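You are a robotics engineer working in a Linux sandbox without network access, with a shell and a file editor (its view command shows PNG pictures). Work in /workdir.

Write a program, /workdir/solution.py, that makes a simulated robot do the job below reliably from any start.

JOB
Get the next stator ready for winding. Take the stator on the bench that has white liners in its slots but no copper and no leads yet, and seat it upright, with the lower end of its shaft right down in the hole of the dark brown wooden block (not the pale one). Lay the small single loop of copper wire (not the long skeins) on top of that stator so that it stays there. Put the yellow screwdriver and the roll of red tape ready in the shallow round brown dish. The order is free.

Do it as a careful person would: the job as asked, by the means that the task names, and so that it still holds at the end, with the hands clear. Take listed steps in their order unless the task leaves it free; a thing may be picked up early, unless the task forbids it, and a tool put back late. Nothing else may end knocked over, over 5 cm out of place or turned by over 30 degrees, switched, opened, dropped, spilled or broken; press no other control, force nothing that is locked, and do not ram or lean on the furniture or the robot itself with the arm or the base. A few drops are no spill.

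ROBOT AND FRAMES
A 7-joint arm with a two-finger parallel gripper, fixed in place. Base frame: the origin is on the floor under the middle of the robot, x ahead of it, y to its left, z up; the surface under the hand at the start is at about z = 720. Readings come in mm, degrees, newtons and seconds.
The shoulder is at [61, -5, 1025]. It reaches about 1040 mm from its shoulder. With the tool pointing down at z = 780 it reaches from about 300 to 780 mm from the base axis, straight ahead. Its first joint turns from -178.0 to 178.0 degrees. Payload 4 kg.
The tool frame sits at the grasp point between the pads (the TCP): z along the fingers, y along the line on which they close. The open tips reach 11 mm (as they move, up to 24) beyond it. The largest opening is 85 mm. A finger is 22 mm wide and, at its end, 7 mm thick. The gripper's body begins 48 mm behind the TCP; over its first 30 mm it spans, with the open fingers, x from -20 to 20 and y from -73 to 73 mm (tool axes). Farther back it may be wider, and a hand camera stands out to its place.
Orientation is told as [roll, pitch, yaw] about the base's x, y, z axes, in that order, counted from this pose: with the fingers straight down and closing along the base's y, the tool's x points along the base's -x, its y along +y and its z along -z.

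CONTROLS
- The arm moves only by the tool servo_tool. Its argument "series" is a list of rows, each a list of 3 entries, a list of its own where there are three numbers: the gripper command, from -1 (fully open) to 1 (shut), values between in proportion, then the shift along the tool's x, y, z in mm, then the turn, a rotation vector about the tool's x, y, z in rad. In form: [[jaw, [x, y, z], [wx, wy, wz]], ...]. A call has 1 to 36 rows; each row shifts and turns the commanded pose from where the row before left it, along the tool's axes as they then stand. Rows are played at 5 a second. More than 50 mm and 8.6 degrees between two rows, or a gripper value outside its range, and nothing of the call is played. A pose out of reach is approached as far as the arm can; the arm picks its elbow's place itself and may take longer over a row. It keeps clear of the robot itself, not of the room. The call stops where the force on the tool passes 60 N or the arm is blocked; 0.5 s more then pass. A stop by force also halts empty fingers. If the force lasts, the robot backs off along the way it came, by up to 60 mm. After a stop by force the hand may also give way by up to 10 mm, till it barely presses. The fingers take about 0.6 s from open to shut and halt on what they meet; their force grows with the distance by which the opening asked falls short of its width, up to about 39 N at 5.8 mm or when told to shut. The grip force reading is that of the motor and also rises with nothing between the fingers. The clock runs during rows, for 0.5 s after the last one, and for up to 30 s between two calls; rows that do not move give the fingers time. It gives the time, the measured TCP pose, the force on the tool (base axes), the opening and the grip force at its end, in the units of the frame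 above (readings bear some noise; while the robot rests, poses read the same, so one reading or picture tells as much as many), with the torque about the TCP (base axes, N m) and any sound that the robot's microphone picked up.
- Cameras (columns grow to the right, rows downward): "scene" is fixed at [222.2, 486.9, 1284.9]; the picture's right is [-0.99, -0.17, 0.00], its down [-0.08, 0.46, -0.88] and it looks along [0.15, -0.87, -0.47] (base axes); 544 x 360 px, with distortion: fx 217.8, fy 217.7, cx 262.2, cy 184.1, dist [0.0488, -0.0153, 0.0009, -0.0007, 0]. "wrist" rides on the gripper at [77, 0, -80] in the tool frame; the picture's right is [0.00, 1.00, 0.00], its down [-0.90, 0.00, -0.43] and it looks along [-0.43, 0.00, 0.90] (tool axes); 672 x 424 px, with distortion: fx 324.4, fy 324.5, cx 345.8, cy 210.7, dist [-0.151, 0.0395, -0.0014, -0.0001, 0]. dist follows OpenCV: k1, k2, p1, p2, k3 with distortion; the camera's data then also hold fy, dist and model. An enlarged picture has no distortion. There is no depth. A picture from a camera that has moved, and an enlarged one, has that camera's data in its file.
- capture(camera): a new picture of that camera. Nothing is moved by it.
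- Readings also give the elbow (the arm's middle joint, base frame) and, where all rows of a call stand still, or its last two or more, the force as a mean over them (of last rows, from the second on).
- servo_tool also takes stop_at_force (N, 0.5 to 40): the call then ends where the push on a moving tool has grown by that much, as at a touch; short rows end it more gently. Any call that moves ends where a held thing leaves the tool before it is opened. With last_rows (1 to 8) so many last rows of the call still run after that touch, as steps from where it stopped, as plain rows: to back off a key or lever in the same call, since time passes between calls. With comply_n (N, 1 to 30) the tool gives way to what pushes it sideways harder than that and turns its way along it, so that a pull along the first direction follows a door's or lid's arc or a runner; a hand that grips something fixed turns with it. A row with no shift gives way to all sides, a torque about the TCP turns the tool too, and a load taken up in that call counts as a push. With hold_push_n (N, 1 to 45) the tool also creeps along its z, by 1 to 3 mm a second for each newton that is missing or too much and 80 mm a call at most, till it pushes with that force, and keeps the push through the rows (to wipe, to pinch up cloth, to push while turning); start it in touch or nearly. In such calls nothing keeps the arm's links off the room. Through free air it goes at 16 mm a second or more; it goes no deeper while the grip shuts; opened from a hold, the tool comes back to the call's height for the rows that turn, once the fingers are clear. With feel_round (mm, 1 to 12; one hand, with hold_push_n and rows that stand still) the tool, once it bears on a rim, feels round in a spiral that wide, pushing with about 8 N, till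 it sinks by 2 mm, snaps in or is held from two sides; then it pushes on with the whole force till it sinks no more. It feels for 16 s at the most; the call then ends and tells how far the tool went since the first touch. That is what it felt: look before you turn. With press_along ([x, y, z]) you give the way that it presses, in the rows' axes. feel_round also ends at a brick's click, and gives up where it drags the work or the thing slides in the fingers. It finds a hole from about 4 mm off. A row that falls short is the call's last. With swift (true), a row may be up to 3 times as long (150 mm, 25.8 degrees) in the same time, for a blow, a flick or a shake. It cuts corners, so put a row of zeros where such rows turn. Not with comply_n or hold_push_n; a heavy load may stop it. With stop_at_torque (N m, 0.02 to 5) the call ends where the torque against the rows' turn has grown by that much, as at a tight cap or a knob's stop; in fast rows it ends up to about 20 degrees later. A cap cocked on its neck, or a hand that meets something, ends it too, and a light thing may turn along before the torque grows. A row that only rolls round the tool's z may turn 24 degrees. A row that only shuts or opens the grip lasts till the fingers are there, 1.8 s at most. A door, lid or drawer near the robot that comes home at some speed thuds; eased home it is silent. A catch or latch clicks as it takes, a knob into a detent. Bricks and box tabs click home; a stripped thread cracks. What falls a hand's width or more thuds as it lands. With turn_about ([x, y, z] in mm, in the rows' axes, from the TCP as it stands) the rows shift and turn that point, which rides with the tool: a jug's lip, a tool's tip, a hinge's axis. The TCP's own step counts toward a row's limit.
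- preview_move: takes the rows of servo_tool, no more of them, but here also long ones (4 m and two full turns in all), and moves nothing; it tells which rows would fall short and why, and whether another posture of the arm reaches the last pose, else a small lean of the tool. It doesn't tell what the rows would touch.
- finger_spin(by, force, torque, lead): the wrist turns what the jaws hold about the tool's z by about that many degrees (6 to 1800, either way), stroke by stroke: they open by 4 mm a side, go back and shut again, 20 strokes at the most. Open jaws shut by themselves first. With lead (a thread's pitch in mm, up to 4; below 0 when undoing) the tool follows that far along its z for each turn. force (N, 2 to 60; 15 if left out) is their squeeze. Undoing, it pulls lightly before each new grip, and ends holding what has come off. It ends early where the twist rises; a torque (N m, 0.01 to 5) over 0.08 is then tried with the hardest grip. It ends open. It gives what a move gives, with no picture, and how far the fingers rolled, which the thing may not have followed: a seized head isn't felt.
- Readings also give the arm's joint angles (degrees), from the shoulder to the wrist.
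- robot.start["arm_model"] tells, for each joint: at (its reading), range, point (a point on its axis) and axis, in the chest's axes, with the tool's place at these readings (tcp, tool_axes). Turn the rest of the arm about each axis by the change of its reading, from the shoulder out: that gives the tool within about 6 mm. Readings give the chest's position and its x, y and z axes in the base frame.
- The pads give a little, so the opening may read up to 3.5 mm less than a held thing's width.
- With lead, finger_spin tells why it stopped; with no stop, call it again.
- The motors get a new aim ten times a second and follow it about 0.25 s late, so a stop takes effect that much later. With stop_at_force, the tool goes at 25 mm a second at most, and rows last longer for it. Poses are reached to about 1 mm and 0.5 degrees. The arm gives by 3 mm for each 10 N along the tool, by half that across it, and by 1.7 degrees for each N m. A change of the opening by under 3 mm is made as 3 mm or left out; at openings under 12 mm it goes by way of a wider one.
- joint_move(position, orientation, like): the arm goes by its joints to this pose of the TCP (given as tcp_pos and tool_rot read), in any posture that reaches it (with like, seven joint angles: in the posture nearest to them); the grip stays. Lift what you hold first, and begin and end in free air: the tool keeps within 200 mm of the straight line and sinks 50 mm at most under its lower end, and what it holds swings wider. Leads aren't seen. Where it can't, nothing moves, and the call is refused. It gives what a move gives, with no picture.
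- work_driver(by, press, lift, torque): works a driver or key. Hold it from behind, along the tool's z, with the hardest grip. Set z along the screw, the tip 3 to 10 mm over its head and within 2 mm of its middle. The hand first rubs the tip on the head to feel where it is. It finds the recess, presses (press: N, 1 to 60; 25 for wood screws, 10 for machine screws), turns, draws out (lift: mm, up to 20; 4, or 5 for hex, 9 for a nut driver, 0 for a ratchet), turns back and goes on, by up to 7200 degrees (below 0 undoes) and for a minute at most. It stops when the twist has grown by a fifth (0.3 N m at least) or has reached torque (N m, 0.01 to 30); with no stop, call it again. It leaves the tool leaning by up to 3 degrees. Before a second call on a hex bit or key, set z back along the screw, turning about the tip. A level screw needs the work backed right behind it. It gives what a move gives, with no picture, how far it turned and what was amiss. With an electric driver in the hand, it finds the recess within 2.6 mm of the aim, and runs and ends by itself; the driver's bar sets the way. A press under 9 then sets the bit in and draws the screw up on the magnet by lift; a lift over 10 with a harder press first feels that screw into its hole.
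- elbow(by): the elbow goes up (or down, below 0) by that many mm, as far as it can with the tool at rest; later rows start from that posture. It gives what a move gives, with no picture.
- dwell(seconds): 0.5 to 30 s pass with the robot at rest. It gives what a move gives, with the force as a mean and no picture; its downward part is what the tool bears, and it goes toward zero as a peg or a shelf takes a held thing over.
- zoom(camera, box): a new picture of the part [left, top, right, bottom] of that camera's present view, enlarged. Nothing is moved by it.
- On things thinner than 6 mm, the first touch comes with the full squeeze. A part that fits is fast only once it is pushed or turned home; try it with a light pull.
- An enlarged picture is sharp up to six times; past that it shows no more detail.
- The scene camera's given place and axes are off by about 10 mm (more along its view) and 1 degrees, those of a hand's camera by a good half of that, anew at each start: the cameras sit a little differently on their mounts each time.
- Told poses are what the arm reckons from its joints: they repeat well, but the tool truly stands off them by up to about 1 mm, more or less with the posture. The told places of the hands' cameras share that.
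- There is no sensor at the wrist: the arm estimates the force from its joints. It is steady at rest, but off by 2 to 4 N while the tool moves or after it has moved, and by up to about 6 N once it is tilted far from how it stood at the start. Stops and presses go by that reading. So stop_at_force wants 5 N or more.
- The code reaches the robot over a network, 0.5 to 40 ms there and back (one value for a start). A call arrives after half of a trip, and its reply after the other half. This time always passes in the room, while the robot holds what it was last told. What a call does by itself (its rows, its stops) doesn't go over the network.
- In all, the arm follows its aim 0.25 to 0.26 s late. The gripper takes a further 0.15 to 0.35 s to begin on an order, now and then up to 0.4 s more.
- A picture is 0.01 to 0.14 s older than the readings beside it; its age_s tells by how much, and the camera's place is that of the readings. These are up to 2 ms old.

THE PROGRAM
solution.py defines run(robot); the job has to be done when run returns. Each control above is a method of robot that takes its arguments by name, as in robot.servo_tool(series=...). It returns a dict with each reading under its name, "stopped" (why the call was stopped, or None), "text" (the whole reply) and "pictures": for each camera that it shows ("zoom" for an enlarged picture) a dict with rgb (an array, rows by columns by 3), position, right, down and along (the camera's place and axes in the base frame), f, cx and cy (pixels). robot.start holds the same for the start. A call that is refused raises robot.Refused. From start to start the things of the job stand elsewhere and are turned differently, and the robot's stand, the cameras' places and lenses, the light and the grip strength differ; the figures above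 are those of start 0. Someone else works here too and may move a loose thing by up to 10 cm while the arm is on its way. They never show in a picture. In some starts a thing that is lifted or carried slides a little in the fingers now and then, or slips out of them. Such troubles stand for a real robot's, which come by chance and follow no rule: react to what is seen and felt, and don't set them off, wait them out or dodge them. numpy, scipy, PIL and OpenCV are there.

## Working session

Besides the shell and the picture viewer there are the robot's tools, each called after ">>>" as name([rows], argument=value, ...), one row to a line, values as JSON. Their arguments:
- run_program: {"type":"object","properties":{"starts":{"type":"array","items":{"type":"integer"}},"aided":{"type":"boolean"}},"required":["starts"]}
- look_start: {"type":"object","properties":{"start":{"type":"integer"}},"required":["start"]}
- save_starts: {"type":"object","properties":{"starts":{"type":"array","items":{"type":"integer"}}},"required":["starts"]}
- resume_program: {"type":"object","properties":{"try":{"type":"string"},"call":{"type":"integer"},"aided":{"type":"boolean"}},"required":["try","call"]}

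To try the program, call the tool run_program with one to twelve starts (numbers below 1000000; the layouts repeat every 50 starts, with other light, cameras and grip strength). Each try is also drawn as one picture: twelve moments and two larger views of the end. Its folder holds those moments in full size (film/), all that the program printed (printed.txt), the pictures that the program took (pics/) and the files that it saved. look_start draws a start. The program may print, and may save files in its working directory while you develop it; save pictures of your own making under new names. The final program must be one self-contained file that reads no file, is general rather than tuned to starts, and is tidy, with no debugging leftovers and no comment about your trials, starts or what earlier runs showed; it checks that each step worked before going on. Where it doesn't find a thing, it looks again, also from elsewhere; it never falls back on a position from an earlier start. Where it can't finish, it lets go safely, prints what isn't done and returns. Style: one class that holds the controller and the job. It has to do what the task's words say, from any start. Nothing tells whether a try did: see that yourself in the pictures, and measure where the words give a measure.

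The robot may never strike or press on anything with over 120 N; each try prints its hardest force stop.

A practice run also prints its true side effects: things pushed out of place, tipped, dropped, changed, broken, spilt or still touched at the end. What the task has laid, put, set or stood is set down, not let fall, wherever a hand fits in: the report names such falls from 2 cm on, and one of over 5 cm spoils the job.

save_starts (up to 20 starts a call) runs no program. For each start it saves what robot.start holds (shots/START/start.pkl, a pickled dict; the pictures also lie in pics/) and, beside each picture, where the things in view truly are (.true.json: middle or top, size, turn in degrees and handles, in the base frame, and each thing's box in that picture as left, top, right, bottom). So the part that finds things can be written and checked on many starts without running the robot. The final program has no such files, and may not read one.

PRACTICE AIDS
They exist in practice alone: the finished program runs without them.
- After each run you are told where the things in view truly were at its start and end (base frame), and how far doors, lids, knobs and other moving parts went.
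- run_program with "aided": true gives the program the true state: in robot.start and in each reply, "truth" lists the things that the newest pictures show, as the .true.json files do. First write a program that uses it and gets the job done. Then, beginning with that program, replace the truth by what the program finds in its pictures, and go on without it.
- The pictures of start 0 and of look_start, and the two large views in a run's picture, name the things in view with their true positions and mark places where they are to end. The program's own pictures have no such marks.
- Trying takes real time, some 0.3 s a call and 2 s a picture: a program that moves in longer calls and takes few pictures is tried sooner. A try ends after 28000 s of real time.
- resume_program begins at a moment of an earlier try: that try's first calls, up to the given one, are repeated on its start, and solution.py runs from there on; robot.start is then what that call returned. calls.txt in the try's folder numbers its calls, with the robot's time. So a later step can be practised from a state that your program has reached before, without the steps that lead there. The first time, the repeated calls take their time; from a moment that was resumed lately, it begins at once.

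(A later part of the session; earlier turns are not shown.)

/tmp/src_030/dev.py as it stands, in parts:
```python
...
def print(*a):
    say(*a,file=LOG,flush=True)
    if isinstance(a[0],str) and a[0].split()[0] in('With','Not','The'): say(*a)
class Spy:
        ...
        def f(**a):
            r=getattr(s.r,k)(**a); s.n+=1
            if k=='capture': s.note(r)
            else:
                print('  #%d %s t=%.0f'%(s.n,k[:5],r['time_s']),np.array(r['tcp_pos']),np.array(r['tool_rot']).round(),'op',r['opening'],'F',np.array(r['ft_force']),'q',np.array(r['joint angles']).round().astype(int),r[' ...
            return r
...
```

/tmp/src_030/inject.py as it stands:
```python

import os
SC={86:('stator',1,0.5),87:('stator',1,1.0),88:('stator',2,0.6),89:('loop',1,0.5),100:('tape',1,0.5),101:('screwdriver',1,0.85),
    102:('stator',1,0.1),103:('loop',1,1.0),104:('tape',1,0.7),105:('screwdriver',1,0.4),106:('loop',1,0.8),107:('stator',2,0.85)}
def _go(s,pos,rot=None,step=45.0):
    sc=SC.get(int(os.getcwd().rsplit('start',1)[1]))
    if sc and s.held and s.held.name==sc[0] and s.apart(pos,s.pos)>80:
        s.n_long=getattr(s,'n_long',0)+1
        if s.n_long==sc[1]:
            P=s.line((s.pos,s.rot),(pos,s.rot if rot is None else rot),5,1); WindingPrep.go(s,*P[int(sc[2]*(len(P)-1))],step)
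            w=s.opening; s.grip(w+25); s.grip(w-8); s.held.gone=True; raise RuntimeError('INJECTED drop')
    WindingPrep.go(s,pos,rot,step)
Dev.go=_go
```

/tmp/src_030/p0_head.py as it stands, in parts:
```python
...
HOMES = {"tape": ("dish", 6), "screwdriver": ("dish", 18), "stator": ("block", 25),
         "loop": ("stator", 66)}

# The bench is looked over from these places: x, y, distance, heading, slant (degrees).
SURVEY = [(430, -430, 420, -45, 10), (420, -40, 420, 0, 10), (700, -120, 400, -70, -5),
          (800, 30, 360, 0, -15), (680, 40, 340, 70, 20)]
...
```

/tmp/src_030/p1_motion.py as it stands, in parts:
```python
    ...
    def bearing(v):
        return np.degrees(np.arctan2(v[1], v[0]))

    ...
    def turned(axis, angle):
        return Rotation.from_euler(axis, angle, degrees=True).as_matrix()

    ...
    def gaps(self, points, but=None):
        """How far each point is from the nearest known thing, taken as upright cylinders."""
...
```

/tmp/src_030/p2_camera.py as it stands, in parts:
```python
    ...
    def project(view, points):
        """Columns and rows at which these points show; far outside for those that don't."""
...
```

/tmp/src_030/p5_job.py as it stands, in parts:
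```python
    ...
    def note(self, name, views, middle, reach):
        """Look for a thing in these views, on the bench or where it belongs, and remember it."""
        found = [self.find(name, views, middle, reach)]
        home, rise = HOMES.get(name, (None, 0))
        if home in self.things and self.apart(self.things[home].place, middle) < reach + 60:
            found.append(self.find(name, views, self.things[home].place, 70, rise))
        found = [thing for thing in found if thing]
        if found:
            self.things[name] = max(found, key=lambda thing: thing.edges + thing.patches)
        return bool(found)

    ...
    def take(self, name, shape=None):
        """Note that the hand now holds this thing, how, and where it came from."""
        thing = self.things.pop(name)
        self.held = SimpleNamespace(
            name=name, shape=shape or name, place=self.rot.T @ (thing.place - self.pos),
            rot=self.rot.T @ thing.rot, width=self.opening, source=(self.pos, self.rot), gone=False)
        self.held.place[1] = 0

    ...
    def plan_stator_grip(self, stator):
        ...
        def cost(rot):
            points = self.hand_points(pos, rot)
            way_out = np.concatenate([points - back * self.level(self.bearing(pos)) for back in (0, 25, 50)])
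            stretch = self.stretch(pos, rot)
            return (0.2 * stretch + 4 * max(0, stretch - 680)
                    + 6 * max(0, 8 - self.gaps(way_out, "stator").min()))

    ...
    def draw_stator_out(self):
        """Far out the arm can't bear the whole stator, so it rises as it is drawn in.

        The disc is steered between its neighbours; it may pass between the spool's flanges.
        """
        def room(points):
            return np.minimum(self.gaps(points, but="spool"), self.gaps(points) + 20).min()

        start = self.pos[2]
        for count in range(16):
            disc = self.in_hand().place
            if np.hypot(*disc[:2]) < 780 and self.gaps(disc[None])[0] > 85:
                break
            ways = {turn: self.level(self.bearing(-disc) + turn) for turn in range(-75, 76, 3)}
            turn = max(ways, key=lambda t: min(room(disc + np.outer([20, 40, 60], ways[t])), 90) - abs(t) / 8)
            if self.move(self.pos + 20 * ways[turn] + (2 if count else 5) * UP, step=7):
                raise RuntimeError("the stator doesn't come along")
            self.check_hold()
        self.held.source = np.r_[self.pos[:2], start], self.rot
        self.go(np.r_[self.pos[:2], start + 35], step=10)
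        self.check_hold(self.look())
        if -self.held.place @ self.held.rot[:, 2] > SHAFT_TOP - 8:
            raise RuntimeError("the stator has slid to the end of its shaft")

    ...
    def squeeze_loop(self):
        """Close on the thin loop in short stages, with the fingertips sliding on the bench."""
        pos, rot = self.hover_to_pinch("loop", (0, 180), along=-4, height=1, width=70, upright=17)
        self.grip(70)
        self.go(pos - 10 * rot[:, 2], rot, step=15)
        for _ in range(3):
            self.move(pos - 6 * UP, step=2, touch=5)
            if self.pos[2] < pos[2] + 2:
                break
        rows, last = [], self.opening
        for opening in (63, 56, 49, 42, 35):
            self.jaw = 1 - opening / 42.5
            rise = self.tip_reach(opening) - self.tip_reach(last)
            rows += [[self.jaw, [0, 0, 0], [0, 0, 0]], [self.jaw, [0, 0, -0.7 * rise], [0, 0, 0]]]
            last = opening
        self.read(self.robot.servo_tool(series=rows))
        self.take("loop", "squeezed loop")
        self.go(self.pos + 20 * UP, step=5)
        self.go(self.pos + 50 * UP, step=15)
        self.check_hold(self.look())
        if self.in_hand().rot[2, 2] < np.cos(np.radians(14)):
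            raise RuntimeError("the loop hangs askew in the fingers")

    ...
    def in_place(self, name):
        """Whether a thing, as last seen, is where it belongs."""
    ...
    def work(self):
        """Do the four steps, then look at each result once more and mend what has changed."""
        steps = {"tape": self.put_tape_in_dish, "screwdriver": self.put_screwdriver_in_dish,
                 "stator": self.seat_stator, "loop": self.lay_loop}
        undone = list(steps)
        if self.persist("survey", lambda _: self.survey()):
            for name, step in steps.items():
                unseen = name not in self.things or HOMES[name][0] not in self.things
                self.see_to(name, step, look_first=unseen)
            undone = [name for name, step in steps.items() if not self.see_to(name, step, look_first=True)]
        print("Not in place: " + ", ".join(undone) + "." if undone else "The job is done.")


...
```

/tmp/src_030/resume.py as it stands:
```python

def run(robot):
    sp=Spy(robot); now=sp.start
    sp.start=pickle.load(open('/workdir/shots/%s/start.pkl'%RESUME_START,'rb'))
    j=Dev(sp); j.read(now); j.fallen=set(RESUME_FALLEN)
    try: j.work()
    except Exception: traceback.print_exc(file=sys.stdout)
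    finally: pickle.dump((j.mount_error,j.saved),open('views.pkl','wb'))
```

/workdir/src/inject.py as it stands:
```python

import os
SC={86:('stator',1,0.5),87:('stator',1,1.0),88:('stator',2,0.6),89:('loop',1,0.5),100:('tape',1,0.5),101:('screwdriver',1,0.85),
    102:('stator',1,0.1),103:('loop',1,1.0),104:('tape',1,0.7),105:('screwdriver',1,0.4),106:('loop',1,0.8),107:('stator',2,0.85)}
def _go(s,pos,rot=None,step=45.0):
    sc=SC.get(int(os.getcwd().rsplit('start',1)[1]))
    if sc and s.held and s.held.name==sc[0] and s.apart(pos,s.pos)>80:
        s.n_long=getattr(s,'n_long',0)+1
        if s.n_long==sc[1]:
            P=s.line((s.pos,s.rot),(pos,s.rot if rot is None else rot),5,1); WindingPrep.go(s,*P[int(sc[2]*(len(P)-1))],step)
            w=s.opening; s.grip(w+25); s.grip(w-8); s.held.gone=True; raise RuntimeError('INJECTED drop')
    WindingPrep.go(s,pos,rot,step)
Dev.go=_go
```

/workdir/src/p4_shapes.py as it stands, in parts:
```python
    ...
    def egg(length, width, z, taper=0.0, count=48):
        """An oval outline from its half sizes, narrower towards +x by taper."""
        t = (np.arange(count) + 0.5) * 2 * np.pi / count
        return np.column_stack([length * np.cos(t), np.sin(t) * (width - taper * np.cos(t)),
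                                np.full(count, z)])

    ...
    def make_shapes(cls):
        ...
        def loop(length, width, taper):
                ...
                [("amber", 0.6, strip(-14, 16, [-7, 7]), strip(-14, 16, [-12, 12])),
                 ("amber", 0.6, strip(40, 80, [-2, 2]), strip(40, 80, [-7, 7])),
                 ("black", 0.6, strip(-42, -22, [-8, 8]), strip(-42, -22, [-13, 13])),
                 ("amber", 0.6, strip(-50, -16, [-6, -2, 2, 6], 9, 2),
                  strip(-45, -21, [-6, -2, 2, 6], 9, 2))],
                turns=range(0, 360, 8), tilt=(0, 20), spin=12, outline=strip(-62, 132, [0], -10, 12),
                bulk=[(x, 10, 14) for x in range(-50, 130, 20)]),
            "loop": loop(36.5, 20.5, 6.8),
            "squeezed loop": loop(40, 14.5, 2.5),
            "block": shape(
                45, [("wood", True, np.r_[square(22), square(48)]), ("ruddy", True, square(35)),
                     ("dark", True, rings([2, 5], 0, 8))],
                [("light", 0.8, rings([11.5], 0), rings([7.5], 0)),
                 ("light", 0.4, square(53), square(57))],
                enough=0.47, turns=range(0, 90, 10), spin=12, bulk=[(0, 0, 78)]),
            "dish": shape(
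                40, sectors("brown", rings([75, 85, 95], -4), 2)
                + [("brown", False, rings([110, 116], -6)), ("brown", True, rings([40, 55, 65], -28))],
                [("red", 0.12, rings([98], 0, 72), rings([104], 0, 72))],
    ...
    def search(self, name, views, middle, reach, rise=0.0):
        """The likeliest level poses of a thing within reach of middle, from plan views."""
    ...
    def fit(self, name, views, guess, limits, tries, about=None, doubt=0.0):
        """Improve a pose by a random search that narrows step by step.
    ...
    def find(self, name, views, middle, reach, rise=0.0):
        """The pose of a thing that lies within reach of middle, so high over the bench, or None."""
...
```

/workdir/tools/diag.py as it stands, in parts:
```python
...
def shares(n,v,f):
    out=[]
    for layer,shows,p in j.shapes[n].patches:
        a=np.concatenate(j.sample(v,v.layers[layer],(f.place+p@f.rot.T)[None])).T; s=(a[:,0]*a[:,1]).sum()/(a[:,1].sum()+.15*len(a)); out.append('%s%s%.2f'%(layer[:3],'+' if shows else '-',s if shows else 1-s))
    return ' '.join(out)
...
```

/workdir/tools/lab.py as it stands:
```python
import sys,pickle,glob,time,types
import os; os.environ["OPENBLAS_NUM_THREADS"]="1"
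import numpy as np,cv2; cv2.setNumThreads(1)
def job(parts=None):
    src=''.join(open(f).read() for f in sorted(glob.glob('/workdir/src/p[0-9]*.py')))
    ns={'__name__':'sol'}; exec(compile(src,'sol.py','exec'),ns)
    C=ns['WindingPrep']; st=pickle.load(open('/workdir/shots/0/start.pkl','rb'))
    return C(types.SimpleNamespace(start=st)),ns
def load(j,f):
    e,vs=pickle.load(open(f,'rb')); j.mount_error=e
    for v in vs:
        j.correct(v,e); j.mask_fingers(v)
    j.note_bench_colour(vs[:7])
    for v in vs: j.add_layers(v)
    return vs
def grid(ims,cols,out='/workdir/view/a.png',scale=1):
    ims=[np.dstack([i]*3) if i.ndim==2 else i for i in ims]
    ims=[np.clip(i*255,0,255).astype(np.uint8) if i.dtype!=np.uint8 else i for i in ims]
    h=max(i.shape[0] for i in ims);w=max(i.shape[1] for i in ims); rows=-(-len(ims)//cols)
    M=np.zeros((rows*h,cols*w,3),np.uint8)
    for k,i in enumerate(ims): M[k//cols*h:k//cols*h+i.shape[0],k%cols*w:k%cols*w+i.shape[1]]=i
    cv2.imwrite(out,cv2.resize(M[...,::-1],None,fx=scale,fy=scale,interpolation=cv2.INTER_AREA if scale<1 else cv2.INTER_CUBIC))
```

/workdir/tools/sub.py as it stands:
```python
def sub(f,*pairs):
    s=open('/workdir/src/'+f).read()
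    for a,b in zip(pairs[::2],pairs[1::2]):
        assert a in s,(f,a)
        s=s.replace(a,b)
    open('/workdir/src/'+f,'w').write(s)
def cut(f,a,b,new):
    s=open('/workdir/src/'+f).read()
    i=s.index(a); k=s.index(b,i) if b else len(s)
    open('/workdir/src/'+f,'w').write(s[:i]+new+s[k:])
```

```bash
cd /workdir; cat > /tmp/l4.py <<'E'
import sys; sys.path.insert(0,'/workdir/tools')
from lab import *
np.set_printoptions(precision=2,suppress=True)
j,ns=job(); vs=load(j,'runs/031_start89/views.pkl'); S=types.SimpleNamespace
base=j.shapes['loop']
def mk(L,W,T,a,b,far):
    line=lambda m:j.egg(L+m,W+m,0,T)
    s=S(**vars(base)); s.patches=[('wire',True,p) for p in np.array_split(line(0),4)]+[('wire',False,line(m)) for m in (-10,)+far]
    s.edges=[('wire',.6,line(a),line(b)),('wire',.6,line(-a),line(-b))]; return s
for par in [(36.5,20.5,6.8,2,6.5,(11,)),(38,18,5,2,6.5,(11,)),(38,18,5,0,9,(13,)),(39,17,4.5,0,9,(13,)),(39,17,4.5,1,7,(13,)),(40,16,4,0,9,(13,))]:
    j.shapes['x']=mk(*par); out=[]
    for k,m in [(k,None) for k in (19,21,22,23,24)]+[(k,[860,-260,720.]) for k in (2,4,5,6,26,27,28)]:
        v=vs[k]; r=130 if m is None else 200; m=np.array(m or v.truth['small copper coil']['centre'],float)
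        F=[j.fit('x',[v],x,[12,12,0,0,0,0,20],400) for x in j.search('x',[v],m,r)]
        out.append(max([f.edges for f in F],default=0))
    print(par,np.array(out))
E
python3 /tmp/l4.py
```

```text
(36.5, 20.5, 6.8, 2, 6.5, (11,)) [0.66 0.36 0.35 0.33 0.37 0.27 0.22 0.38 0.38 0.28 0.36 0.35]
(38, 18, 5, 2, 6.5, (11,)) [0.48 0.58 0.58 0.59 0.63 0.25 0.3  0.31 0.31 0.35 0.32 0.33]
(38, 18, 5, 0, 9, (13,)) [0.63 0.64 0.6  0.66 0.68 0.31 0.41 0.44 0.35 0.39 0.42 0.35]
(39, 17, 4.5, 0, 9, (13,)) [0.49 0.64 0.59 0.67 0.68 0.32 0.42 0.4  0.49 0.4  0.46 0.32]
(39, 17, 4.5, 1, 7, (13,)) [0.47 0.64 0.59 0.67 0.67 0.31 0.36 0.35 0.45 0.3  0.32 0.29]
(40, 16, 4, 0, 9, (13,)) [0.49 0.65 0.55 0.64 0.62 0.33 0.45 0.45 0.32 0.42 0.44 0.54]
```

```bash
cd /workdir; grep -n -A28 'INJECTED' runs/031_start87/log.txt | cut -c1-190 | head -50; grep -n 'stator' runs/031_start88/log.txt | cut -c1-150 | sed -n 8,24p
```

```text
121:With the stator: INJECTED drop.
122-  #84 dwell t=173 [529.1 -33.1 874.5] [  -0.   62. -106.] op 5.2 F [ 0.5  1.9 -0.5] q [-74  92 -90  96  36  58  70] 
123-  #85 servo t=175 [529.1 -33.2 874.5] [  -0.   62. -106.] op 34.3 F [ 0.4  1.7 -0.4] q [-74  92 -90  96  36  58  70] 
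124-  #86 servo t=176 [516.6 -75.5 918.4] [  -0.   62. -106.] op 34.3 F [ 0.3  2.3 -2.5] q [-78  89 -94  92  33  66  71] 
125-  #87 servo t=178 [516.7 -75.5 918.3] [  -0.   62. -106.] op 84.8 F [ 0.3  2.3 -2.7] q [-78  89 -94  92  33  66  71] 
126-  #88 servo t=180 [530.2 -37.3 926.9] [  -0.   15. -100.] op 84.8 F [ 0.   1.6 -0.8] q [-54  57 -82  91  45  73  50] 
127-      truth lined stator [531.0, -25.0, 778.0] 28.0 0
128-      truth stator bearing [531.0, -25.0, 775.0] None None
129-  #89 LOOK 16 overlook
130-NOTE stator (array([531.6, -26.1, 760. ]), 'yaw 3 tilt 0.8 p0.78 e0.63')
131-CONFIRM stator False 
132-  #90 servo t=182 [530.1 -37.4 926.7] [  -0.   15. -100.] op 84.8 F [-0.1  1.8 -0.6] q [-54  57 -82  91  45  73  50] 
133-  #91 servo t=183 [532.2 -31.6 928.6] [   0.   15. -100.] op 84.8 F [-0.8  0.4 -0.9] q [-54  56 -82  91  45  72  50] 
134-  #92 LOOK 17 overlook
135-NOTE stator (array([531.5, -25.9, 760.3]), 'yaw 3 tilt 0.7 p0.80 e0.64')
136-  #93 servo t=186 [532.2 -31.7 928.6] [   0.   15. -100.] op 49.9 F [-0.5  0.6 -0.9] q [-54  56 -82  91  45  72  49] 
137-  #94 servo t=191 [495.2 -25.8 888.4] [  16.   41. -153.] op 49.9 F [ 1.1  2.1 -0.5] q [-18  21 -11 145   9 -29  21] 
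138-  #95 servo t=192 [495.  -26.  888.7] [  16.   41. -154.] op 49.9 F [ 0.9  2.1 -1.2] q [-32  24 -28 145  -5 -29  35] 
139-With the stator: a place was out of reach.
140-  #96 servo t=193 [495.  -26.  888.7] [  16.   41. -154.] op 64.7 F [ 1.2  2.1 -1.2] q [-32  24 -28 145  -4 -29  35] 
141-  #97 servo t=194 [460.2 -27.5 945. ] [  16.   41. -154.] op 64.7 F [ 2.4  4.2 -2.3] q [-70  16 -68 144 -26 -16  57] 
142-  #98 servo t=196 [460.3 -27.5 945. ] [  16.   41. -154.] op 84.8 F [ 2.3  4.3 -2.5] q [-70  16 -68 144 -26 -16  57] 
143-  #99 servo t=198 [526.4 -28.4 928. ] [   0.   16. -160.] op 84.8 F [-0.4  0.9 -0.5] q [-11  20  -3 108 -10  38  35] 
144-  #100 LOOK 18 overlook
145-NOTE stator (array([531.5, -25.9, 760.7]), 'yaw 3 tilt 0.6 p0.78 e0.57')
146-CONFIRM stator False 
147-  #101 servo t=200 [526.3 -28.5 928.2] [   0.   16. -160.] op 84.8 F [ 0.   1.1 -0.4] q [-11  20  -3 108 -10  38  35] 
148-  #102 LOOK 19 overlook
149-NOTE stator (array([531.3, -26.1, 760.5]), 'yaw 3 tilt 0.6 p0.79 e0.58')
134:HOLD stator [-40.2  -0.   22.5] moved [ 0.8 -0.   0. ] turned [-0.  -0.6 -0.4] e0.47
137:      truth lined stator [552.0, 44.0, 847.0] 41.0 1
138:      truth stator bearing [552.0, 44.0, 844.0] None None
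140:HOLD stator [-40.3   0.6  23.2] moved [-0.1  0.6  0.8] turned [-0.4  0.6 -0.1] e0.43
145:With the stator: INJECTED drop.
151:      truth lined stator [480.0, 97.0, 822.0] 41.0 0
152:      truth stator bearing [480.0, 97.0, 819.0] None None
154:NOTE stator False
157:NOTE stator (array([479.8,  95.7, 789.3]), 'yaw -11 tilt 1.2 p0.85 e0.37')
158:CONFIRM stator True 
178:NOTE stator False
182:NOTE stator (array([481.8,  96.1, 789.2]), 'yaw -9 tilt 24.6 p0.86 e0.33')
187:NOTE stator False
191:NOTE stator (array([482.9,  98.9, 789.2]), 'yaw -14 tilt 30.1 p0.85 e0.33')
196:NOTE stator False
200:NOTE stator (array([480.7,  96.2, 789.2]), 'yaw -10 tilt 12.1 p0.87 e0.34')
205:NOTE stator False
```

```bash
cd /workdir; grep -n 'HOMES' src/*.py; python3 - <<'E'
import sys; sys.path.insert(0,'/workdir/tools')
from sub import *
sub('p0_head.py','''         "loop": ("stator", 66)}
''','''         "loop": ("stator", 66)}
# How much higher it lies where it has fallen on the rim or top of that place.
PERCHES = {"screwdriver": 38, "stator": 45}
''')
sub('p4_shapes.py','''            "squeezed loop": loop(40, 14.5, 2.5),
''','''            "squeezed loop": loop(40, 14.5, 2.5),
            "bent loop": loop(38, 18, 5),
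''')
sub('p5_job.py','''            found.append(self.find(name, views, self.things[home].place, 70, rise))
''','''            found.append(self.find(name, views, self.things[home].place, 70, rise))
            if name in PERCHES and name in self.dropped:
                found.append(self.find(name, views, self.things[home].place, 130, PERCHES[name]))
''','''            return (0.2 * stretch + 4 * max(0, stretch - 680)
''','''            return (0.2 * stretch + 4 * max(0, stretch - 680, 400 - stretch)
''','''self.gaps(disc[None])[0] > 85''','''self.gaps(disc[None], but="block")[0] > 85''',
'''        self.take("loop", "squeezed loop")
''','''        self.take("loop", "squeezed loop")
        self.shapes["loop"] = self.shapes["bent loop"]
''')
E
grep -n 'fallen' src/*.py
```

```text
src/p0_head.py:25:HOMES = {"tape": ("dish", 6), "screwdriver": ("dish", 18), "stator": ("block", 25),
src/p5_job.py:26:        for name in ("dish", "block", *HOMES):
src/p5_job.py:38:        home, rise = HOMES.get(name, (None, 0))
src/p5_job.py:218:        height = BENCH + self.shapes[name].rest + HOMES[name][1]
src/p5_job.py:369:        thing, home = self.things.get(name), self.things.get(HOMES[name][0])
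src/p5_job.py:391:            home = self.locate(HOMES[name][0])
src/p5_job.py:416:            if there and not (name in self.fallen and HOMES[name][0] == "dish"):
src/p5_job.py:431:                unseen = name not in self.things or HOMES[name][0] not in self.things
src/p0_head.py:27:# How much higher it lies where it has fallen on the rim or top of that place.
src/p0_head.py:52:        self.fallen = set()
src/p5_job.py:158:                self.fallen.add(self.held.name)
src/p5_job.py:415:        What has only fallen into the dish is taken up again and set down where it should lie.
src/p5_job.py:419:            if there and not (name in self.fallen and HOMES[name][0] == "dish"):
src/p5_job.py:421:            self.fallen.discard(name)
src/resume.py:5:    j=Dev(sp); j.read(now); j.fallen=set(RESUME_FALLEN)
```

```bash
cd /workdir; python3 - <<'E'
import sys; sys.path.insert(0,'/workdir/tools')
from sub import *
sub('p5_job.py','name in self.dropped','name in self.fallen',
'''            self.fallen.discard(name)
            step()
''','''            step()
''','''        thing = self.things.pop(name)
''','''        thing = self.things.pop(name)
        self.fallen.discard(name)
''','''"Not in place: "''','''"Not done: "''')
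E
cat > /tmp/l5.py <<'E'
import sys; sys.path.insert(0,'/workdir/tools')
from lab import *
np.set_printoptions(precision=1,suppress=True)
for run,name,home,ks in (('031_start101','screwdriver','dish',(11,12,13)),('031_start88','stator','block',(17,18,19,20))):
    j,ns=job(); vs=load(j,'runs/%s/views.pkl'%run); j.fallen={name}
    j.note(home,vs[:7],ns['BENCH_MIDDLE'],500); print(j.things[home].place)
    for k in ks:
        v=vs[k]; t=v.truth[{'screwdriver':'taped screwdriver','stator':'lined stator'}[name]]
        ok=j.note(name,[v],np.array(t['centre'],float),130); f=j.things.get(name)
        print(k,v.label,t['centre'],t.get('tilt'),ok and (f.place,'p%.2f e%.2f'%(f.patches,f.edges),np.degrees(np.arccos(f.rot[2,2])).round()),j.in_place(name))
E
python3 /tmp/l5.py; tools/build.sh dev; cat src/inject.py >> solution.py
```

```text
[ 312.3 -125.3  760. ]
11 overlook [348.0, -149.0, 767.0] 29 (array([ 402.6, -120.1,  730. ]), 'p0.79 e0.35', np.float64(0.0)) False
12 hover [348.0, -149.0, 767.0] 29 (array([ 385.8, -118.2,  747.1]), 'p0.80 e0.42', np.float64(16.0)) False
13 hover [348.0, -149.0, 767.0] 29 (array([ 385.9, -121.1,  745.9]), 'p0.81 e0.44', np.float64(23.0)) False
[430.5 130.7 765. ]
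17 hover [909.0, 83.0, 776.0] 19 (array([905.8,  89.1, 759.6]), 'p0.80 e0.66', np.float64(19.0)) False
18 draw_stator_out [739.0, 139.0, 811.0] 19 False False
19 hover [552.0, 44.0, 847.0] 1 False False
20 overlook [480.0, 97.0, 822.0] 0 (array([480.1,  98. , 805.1]), 'p0.73 e0.68', np.float64(0.0)) False
1109 solution.py
```

```bash
cd /workdir; cat > /tmp/l6.py <<'E'
import sys; sys.path.insert(0,'/workdir/tools')
from lab import *
np.set_printoptions(precision=1,suppress=True)
j,ns=job(); vs=load(j,'runs/031_start101/views.pkl'); ims=[]
for k in (11,12,13):
    v=vs[k]; print(v.truth['taped screwdriver'],v.truth['ceiling fan cover']['centre'],v.place)
    for rise in (0,18,28,38,48):
        for g in j.search('screwdriver',[v],np.array([312,-125,760.]),130,rise):
            f=j.fit('screwdriver',[v],g,[12,12,5,0,20,0,12],1000); print(k,rise,g.place,'%.2f'%g.patches,'->',f.place,'p%.2f e%.2f'%(f.patches,f.edges),np.degrees(np.arcsin(f.rot[2,0])).round(),round(j.bearing(f.rot[:,0])))
    ims.append(v.rgb)
grid(ims[1:],2)
E
python3 /tmp/l6.py
```

```text
{'name': 'taped screwdriver', 'centre': [348.0, -149.0, 767.0], 'size': [194.0, 19.0, 22.0], 'yaw': -141.0, 'tilt': 29, 'foot_top_z': [747.0, 787.0]} [307.0, -127.0, 740.0] [ 270.4 -158.8 1022.1]
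11 0 [ 402.  -117.5  730. ] 0.80 -> [ 412.5 -113.1  725. ] p0.76 e0.40 13.0 -144
11 0 [439.5 -85.  730. ] 0.58 -> [446.6 -75.2 734.6] p0.60 e0.21 8.0 52
11 0 [ 362. -150.  730.] 0.36 -> [ 360.4 -150.5  727.9] p0.40 e0.21 -14.0 31
11 18 [ 392. -120.  748.] 0.81 -> [ 404.4 -116.7  744. ] p0.72 e0.29 17.0 -145
11 18 [437. -80. 748.] 0.61 -> [440.9 -79.7 744.1] p0.61 e0.21 2.0 50
11 18 [ 359.5 -147.5  748. ] 0.37 -> [ 356.2 -149.7  745.5] p0.40 e0.23 -20.0 30
11 28 [ 387.  -122.5  758. ] 0.80 -> [ 386.3 -125.4  753. ] p0.72 e0.29 -1.0 -146
11 28 [432. -85. 758.] 0.62 -> [434.8 -81.9 753.3] p0.61 e0.18 -1.0 49
11 28 [ 357.  -147.5  758. ] 0.36 -> [ 350.3 -154.1  758.2] p0.25 e0.30 -19.0 32
11 38 [ 384.5 -130.   768. ] 0.78 -> [ 386.  -131.6  763.1] p0.73 e0.28 -3.0 -137
11 38 [424.5 -87.5 768. ] 0.59 -> [434.2 -87.7 770.9] p0.50 e0.24 12.0 41
11 48 [ 374.5 -127.5  778. ] 0.77 -> [ 373.1 -127.7  774.5] p0.69 e0.25 -8.0 -141
11 48 [419.5 -90.  778. ] 0.59 -> [432.2 -89.1 774.5] p0.49 e0.24 11.0 40
{'name': 'taped screwdriver', 'centre': [348.0, -149.0, 767.0], 'size': [194.0, 19.0, 22.0], 'yaw': -141.0, 'tilt': 29, 'foot_top_z': [747.0, 787.0]} [307.0, -127.0, 740.0] [ 342.5 -167.5  888.2]
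12 0 [ 407. -100.  730.] 0.79 -> [ 398.1 -108.2  725.7] p0.79 e0.44 -20.0 -142
12 0 [442. -70. 730.] 0.64 -> [450.  -64.7 725.8] p0.66 e0.26 6.0 38
12 0 [ 354.5 -140.   730. ] 0.52 -> [ 359.9 -140.   731.3] p0.48 e0.28 -8.0 39
12 18 [ 394.5 -110.   748. ] 0.79 -> [ 386.4 -117.7  746.2] p0.80 e0.41 -14.0 -145
12 18 [437.  -77.5 748. ] 0.62 -> [442.2 -71.  753. ] p0.58 e0.26 20.0 43
12 18 [ 359.5 -140.   748. ] 0.51 -> [ 357.6 -143.7  743.6] p0.45 e0.25 -16.0 40
12 28 [ 387.  -117.5  758. ] 0.80 -> [ 382.9 -120.5  753. ] p0.80 e0.32 -11.0 -143
12 28 [432.  -77.5 758. ] 0.60 -> [437.1 -74.8 759.3] p0.56 e0.26 17.0 46
12 28 [ 362. -145.  758.] 0.50 -> [ 358.6 -143.9  753. ] p0.45 e0.32 -20.0 40
12 38 [ 384.5 -127.5  768. ] 0.79 -> [ 374.  -127.1  770. ] p0.57 e0.29 -4.0 -141
12 38 [424.5 -85.  768. ] 0.60 -> [423.6 -87.  763. ] p0.57 e0.25 -18.0 50
12 38 [ 362. -140.  768.] 0.52 -> [ 359.9 -142.9  763.2] p0.46 e0.26 -20.0 40
12 48 [ 379.5 -132.5  778. ] 0.78 -> [ 370.8 -130.   777.8] p0.56 e0.38 -1.0 -141
12 48 [422. -90. 778.] 0.57 -> [416.5 -92.8 773. ] p0.61 e0.21 -18.0 52
12 48 [ 312.  -172.5  778. ] 0.37 -> [ 309.8 -174.   773.1] p0.26 e0.22 -3.0 -152
{'name': 'taped screwdriver', 'centre': [348.0, -149.0, 767.0], 'size': [194.0, 19.0, 22.0], 'yaw': -141.0, 'tilt': 29, 'foot_top_z': [747.0, 787.0]} [307.0, -127.0, 740.0] [ 344.7 -152.5  887.5]
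13 0 [ 407. -105.  730.] 0.81 -> [ 401.  -111.1  725. ] p0.85 e0.39 -20.0 -140
13 0 [442.  -77.5 730. ] 0.63 -> [447.  -72.7 727.8] p0.64 e0.26 4.0 39
13 0 [ 384.5 -127.5  730. ] 0.35 -> [ 372.6 -129.3  728.4] p0.36 e0.21 -20.0 30
13 18 [ 392. -115.  748.] 0.81 -> [ 384.7 -121.5  749.2] p0.81 e0.45 -14.0 -144
13 18 [437. -80. 748.] 0.62 -> [434.2 -80.4 750.9] p0.62 e0.24 -9.0 45
13 28 [ 387. -120.  758.] 0.82 -> [ 383.1 -122.7  753.2] p0.80 e0.45 -10.0 -144
13 28 [437. -85. 758.] 0.61 -> [438.4 -86.6 759.6] p0.58 e0.26 5.0 31
13 38 [ 379.5 -125.   768. ] 0.82 -> [ 380.9 -126.3  763.1] p0.74 e0.33 -2.0 -144
13 38 [424.5 -87.5 768. ] 0.60 -> [423.2 -87.9 763. ] p0.61 e0.23 -18.0 48
13 48 [ 374.5 -127.5  778. ] 0.80 -> [ 373.7 -127.6  773. ] p0.70 e0.38 -8.0 -141
13 48 [419.5 -87.5 778. ] 0.58 -> [426.6 -92.1 774.1] p0.54 e0.25 -4.0 40
```

View /workdir/view/a.png

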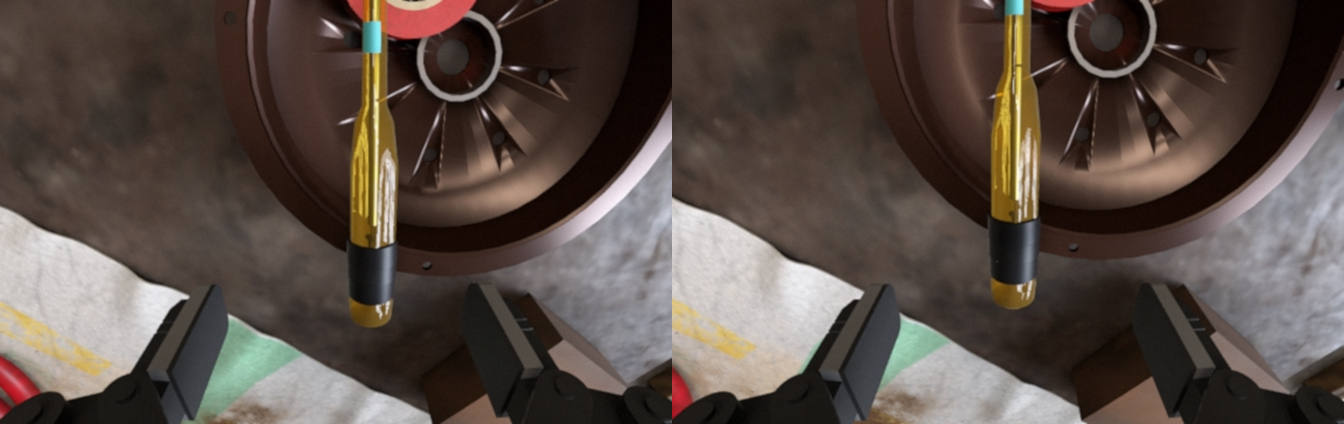

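```bash
cd /workdir; cat > /tmp/l7.py <<'E'
import sys; sys.path.insert(0,'/workdir/tools')
from diag import *
vs=load(j,'runs/031_start101/views.pkl'); ims=[]
R=j.turned('z',-141)@j.turned('y',6); g=S(place=np.array([348,-149,767.])+R@[-34,0,0],rot=R); print(g.place)
sh=j.shapes['screwdriver']
for ks in ((11,),(12,),(13,),(11,12),(11,13),(11,12,13)):
    V=[vs[k] for k in ks]
    for dz in (0,-20,-40):
        f=j.fit('screwdriver',V,S(place=g.place+[-dz*.6,-dz*.4,dz],rot=R),[12,12,6,0,10,0,6],1500); print(ks,dz,f.place,'p%.2f e%.2f'%(f.patches,f.edges),np.degrees(np.arcsin(f.rot[2,0])).round(),shares('screwdriver',V[0],f))
for k in (11,12):
    v=vs[k]; c,r=j.project(v,g.place[None]); c=int(c[0]); r=int(np.clip(r[0],150,274))
    for L in (v.rgb,(np.dstack([v.layers['amber'],v.layers['amber'],v.layers['black']])*255).astype(np.uint8)):
        im=cv2.resize(L,None,fx=2,fy=2)
        for l,_,hi,lo in sh.edges:
            for P,col in ((hi,(255,0,0)),(lo,(0,255,255))):
                for x,y in zip(*j.project(v,g.place+P@R.T)): cv2.circle(im,(int(2*x),int(2*y)),1,col,-1)
        ims.append(im[2*r-300:2*r+300,2*c-110:2*c+110])
grid(ims,4)
E
python3 /tmp/l7.py
```

```text
[ 374.28 -127.72  770.55]
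(11,) 0 [ 373.58 -127.48  773.7 ] p0.69 e0.25 -7.0 amb+0.58 bla+0.59 amb+0.46 amb-1.00 amb-1.00
(11,) -20 [ 391.15 -123.44  744.68] p0.78 e0.31 -13.0 amb+0.57 bla+0.87 amb+0.58 amb-1.00 amb-1.00
(11,) -40 [ 409.13 -115.85  725.13] p0.82 e0.38 4.0 amb+0.78 bla+0.87 amb+0.54 amb-1.00 amb-1.00
(12,) 0 [ 375.86 -125.14  765.32] p0.62 e0.28 -11.0 amb+0.46 bla+0.56 amb+0.35 amb-1.00 amb-1.00
(12,) -20 [ 386.43 -117.72  746.34] p0.79 e0.40 -13.0 amb+0.62 bla+0.87 amb+0.57 amb-1.00 amb-1.00
(12,) -40 [ 401.07 -105.06  725.32] p0.80 e0.43 -16.0 amb+0.66 bla+0.87 amb+0.57 amb-1.00 amb-1.00
(13,) 0 [ 374.23 -127.3   770.33] p0.68 e0.36 -5.0 amb+0.43 bla+0.61 amb+0.54 amb-1.00 amb-1.00
(13,) -20 [ 384.49 -121.61  749.48] p0.82 e0.44 -15.0 amb+0.69 bla+0.87 amb+0.61 amb-1.00 amb-1.00
(13,) -40 [ 401.62 -110.55  724.88] p0.85 e0.39 -16.0 amb+0.68 bla+0.87 amb+0.76 amb-1.00 amb-0.98
(11, 12) 0 [ 373.7  -127.49  772.72] p0.68 e0.31 -8.0 amb+0.56 bla+0.57 amb+0.44 amb-1.00 amb-1.00
(11, 12) -20 [ 384.61 -124.98  756.1 ] p0.81 e0.20 -16.0 amb+0.56 bla+0.87 amb+0.57 amb-1.00 amb-1.00
(11, 12) -40 [ 395.25 -117.6   735.94] p0.66 e0.24 -16.0 amb+0.30 bla+0.58 amb+0.41 amb-1.00 amb-1.00
(11, 13) 0 [ 373.56 -127.87  770.55] p0.69 e0.35 -8.0 amb+0.48 bla+0.53 amb+0.41 amb-1.00 amb-1.00
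(11, 13) -20 [ 389.19 -125.53  749.41] p0.75 e0.30 -16.0 amb+0.48 bla+0.86 amb+0.55 amb-1.00 amb-1.00
(11, 13) -40 [ 395.72 -121.51  735.73] p0.75 e0.33 -16.0 amb+0.57 bla+0.87 amb+0.58 amb-1.00 amb-1.00
(11, 12, 13) 0 [ 373.93 -127.44  772.78] p0.72 e0.33 -7.0 amb+0.58 bla+0.59 amb+0.47 amb-1.00 amb-1.00
(11, 12, 13) -20 [ 384.83 -125.39  756.09] p0.83 e0.19 -16.0 amb+0.58 bla+0.87 amb+0.57 amb-1.00 amb-1.00
(11, 12, 13) -40 [ 392.09 -115.64  735.81] p0.76 e0.29 -16.0 amb+0.54 bla+0.58 amb+0.21 amb-1.00 amb-1.00
```

View /workdir/view/a.png

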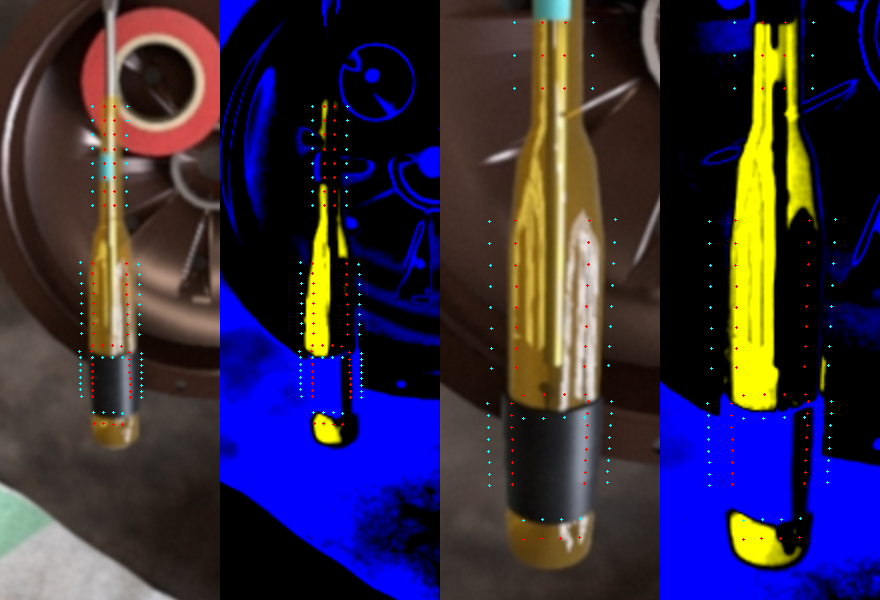

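```bash
cd /workdir; python3 - <<'E'
import sys; sys.path.insert(0,'/workdir/tools')
from sub import *
sub('p0_head.py','self.fallen = set()','self.fallen = {}                # what has slipped out, and the last views of it')
sub('p5_job.py','''        """Look for a thing in these views, on the bench or where it belongs, and remember it."""
''','''        """Look for a thing in these views, on the bench or where it belongs, and remember it.

        What has fallen may lie perched on that place, and it takes several views to tell how high.
        """
        may_perch = name in PERCHES and name in self.fallen
        if may_perch:
            views = self.fallen[name] = self.fallen[name][-2:] + views
''','''            if name in PERCHES and name in self.fallen:
''','''            if may_perch:
''','self.fallen.discard(name)','self.fallen.pop(name, None)','self.fallen.add(self.held.name)','self.fallen[self.held.name] = []')
sub('resume.py','set(RESUME_FALLEN)','{n:[] for n in RESUME_FALLEN}')
E
sed -i 's/j.fallen={name}/j.fallen={name:[]}/; s/(17,18,19,20)/(20,21,22,23)/' /tmp/l5.py; python3 /tmp/l5.py; tools/build.sh dev; cat src/inject.py >> solution.py
```

```text
[ 312.3 -125.3  760. ]
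11 overlook [348.0, -149.0, 767.0] 29 (array([ 402.6, -120.1,  730. ]), 'p0.79 e0.35', np.float64(0.0)) False
12 hover [348.0, -149.0, 767.0] 29 (array([ 384.6, -125.7,  753.9]), 'p0.80 e0.26', np.float64(19.0)) False
13 hover [348.0, -149.0, 767.0] 29 (array([ 373.8, -127.5,  771.9]), 'p0.70 e0.35', np.float64(7.0)) True
[430.5 130.7 765. ]
20 overlook [480.0, 97.0, 822.0] 0 (array([480.1,  97.9, 805. ]), 'p0.73 e0.68', np.float64(0.0)) False
21 overlook [480.0, 97.0, 822.0] 0 (array([480. ,  98.2, 805.3]), 'p0.84 e0.65', np.float64(0.0)) False
22 hover [480.0, 97.0, 822.0] 0 (array([480. ,  98.1, 805. ]), 'p0.84 e0.65', np.float64(0.0)) False
23 squeeze_loop [480.0, 97.0, 822.0] 0 (array([479.8,  98.2, 804.5]), 'p0.85 e0.55', np.float64(0.0)) False
1115 solution.py
```

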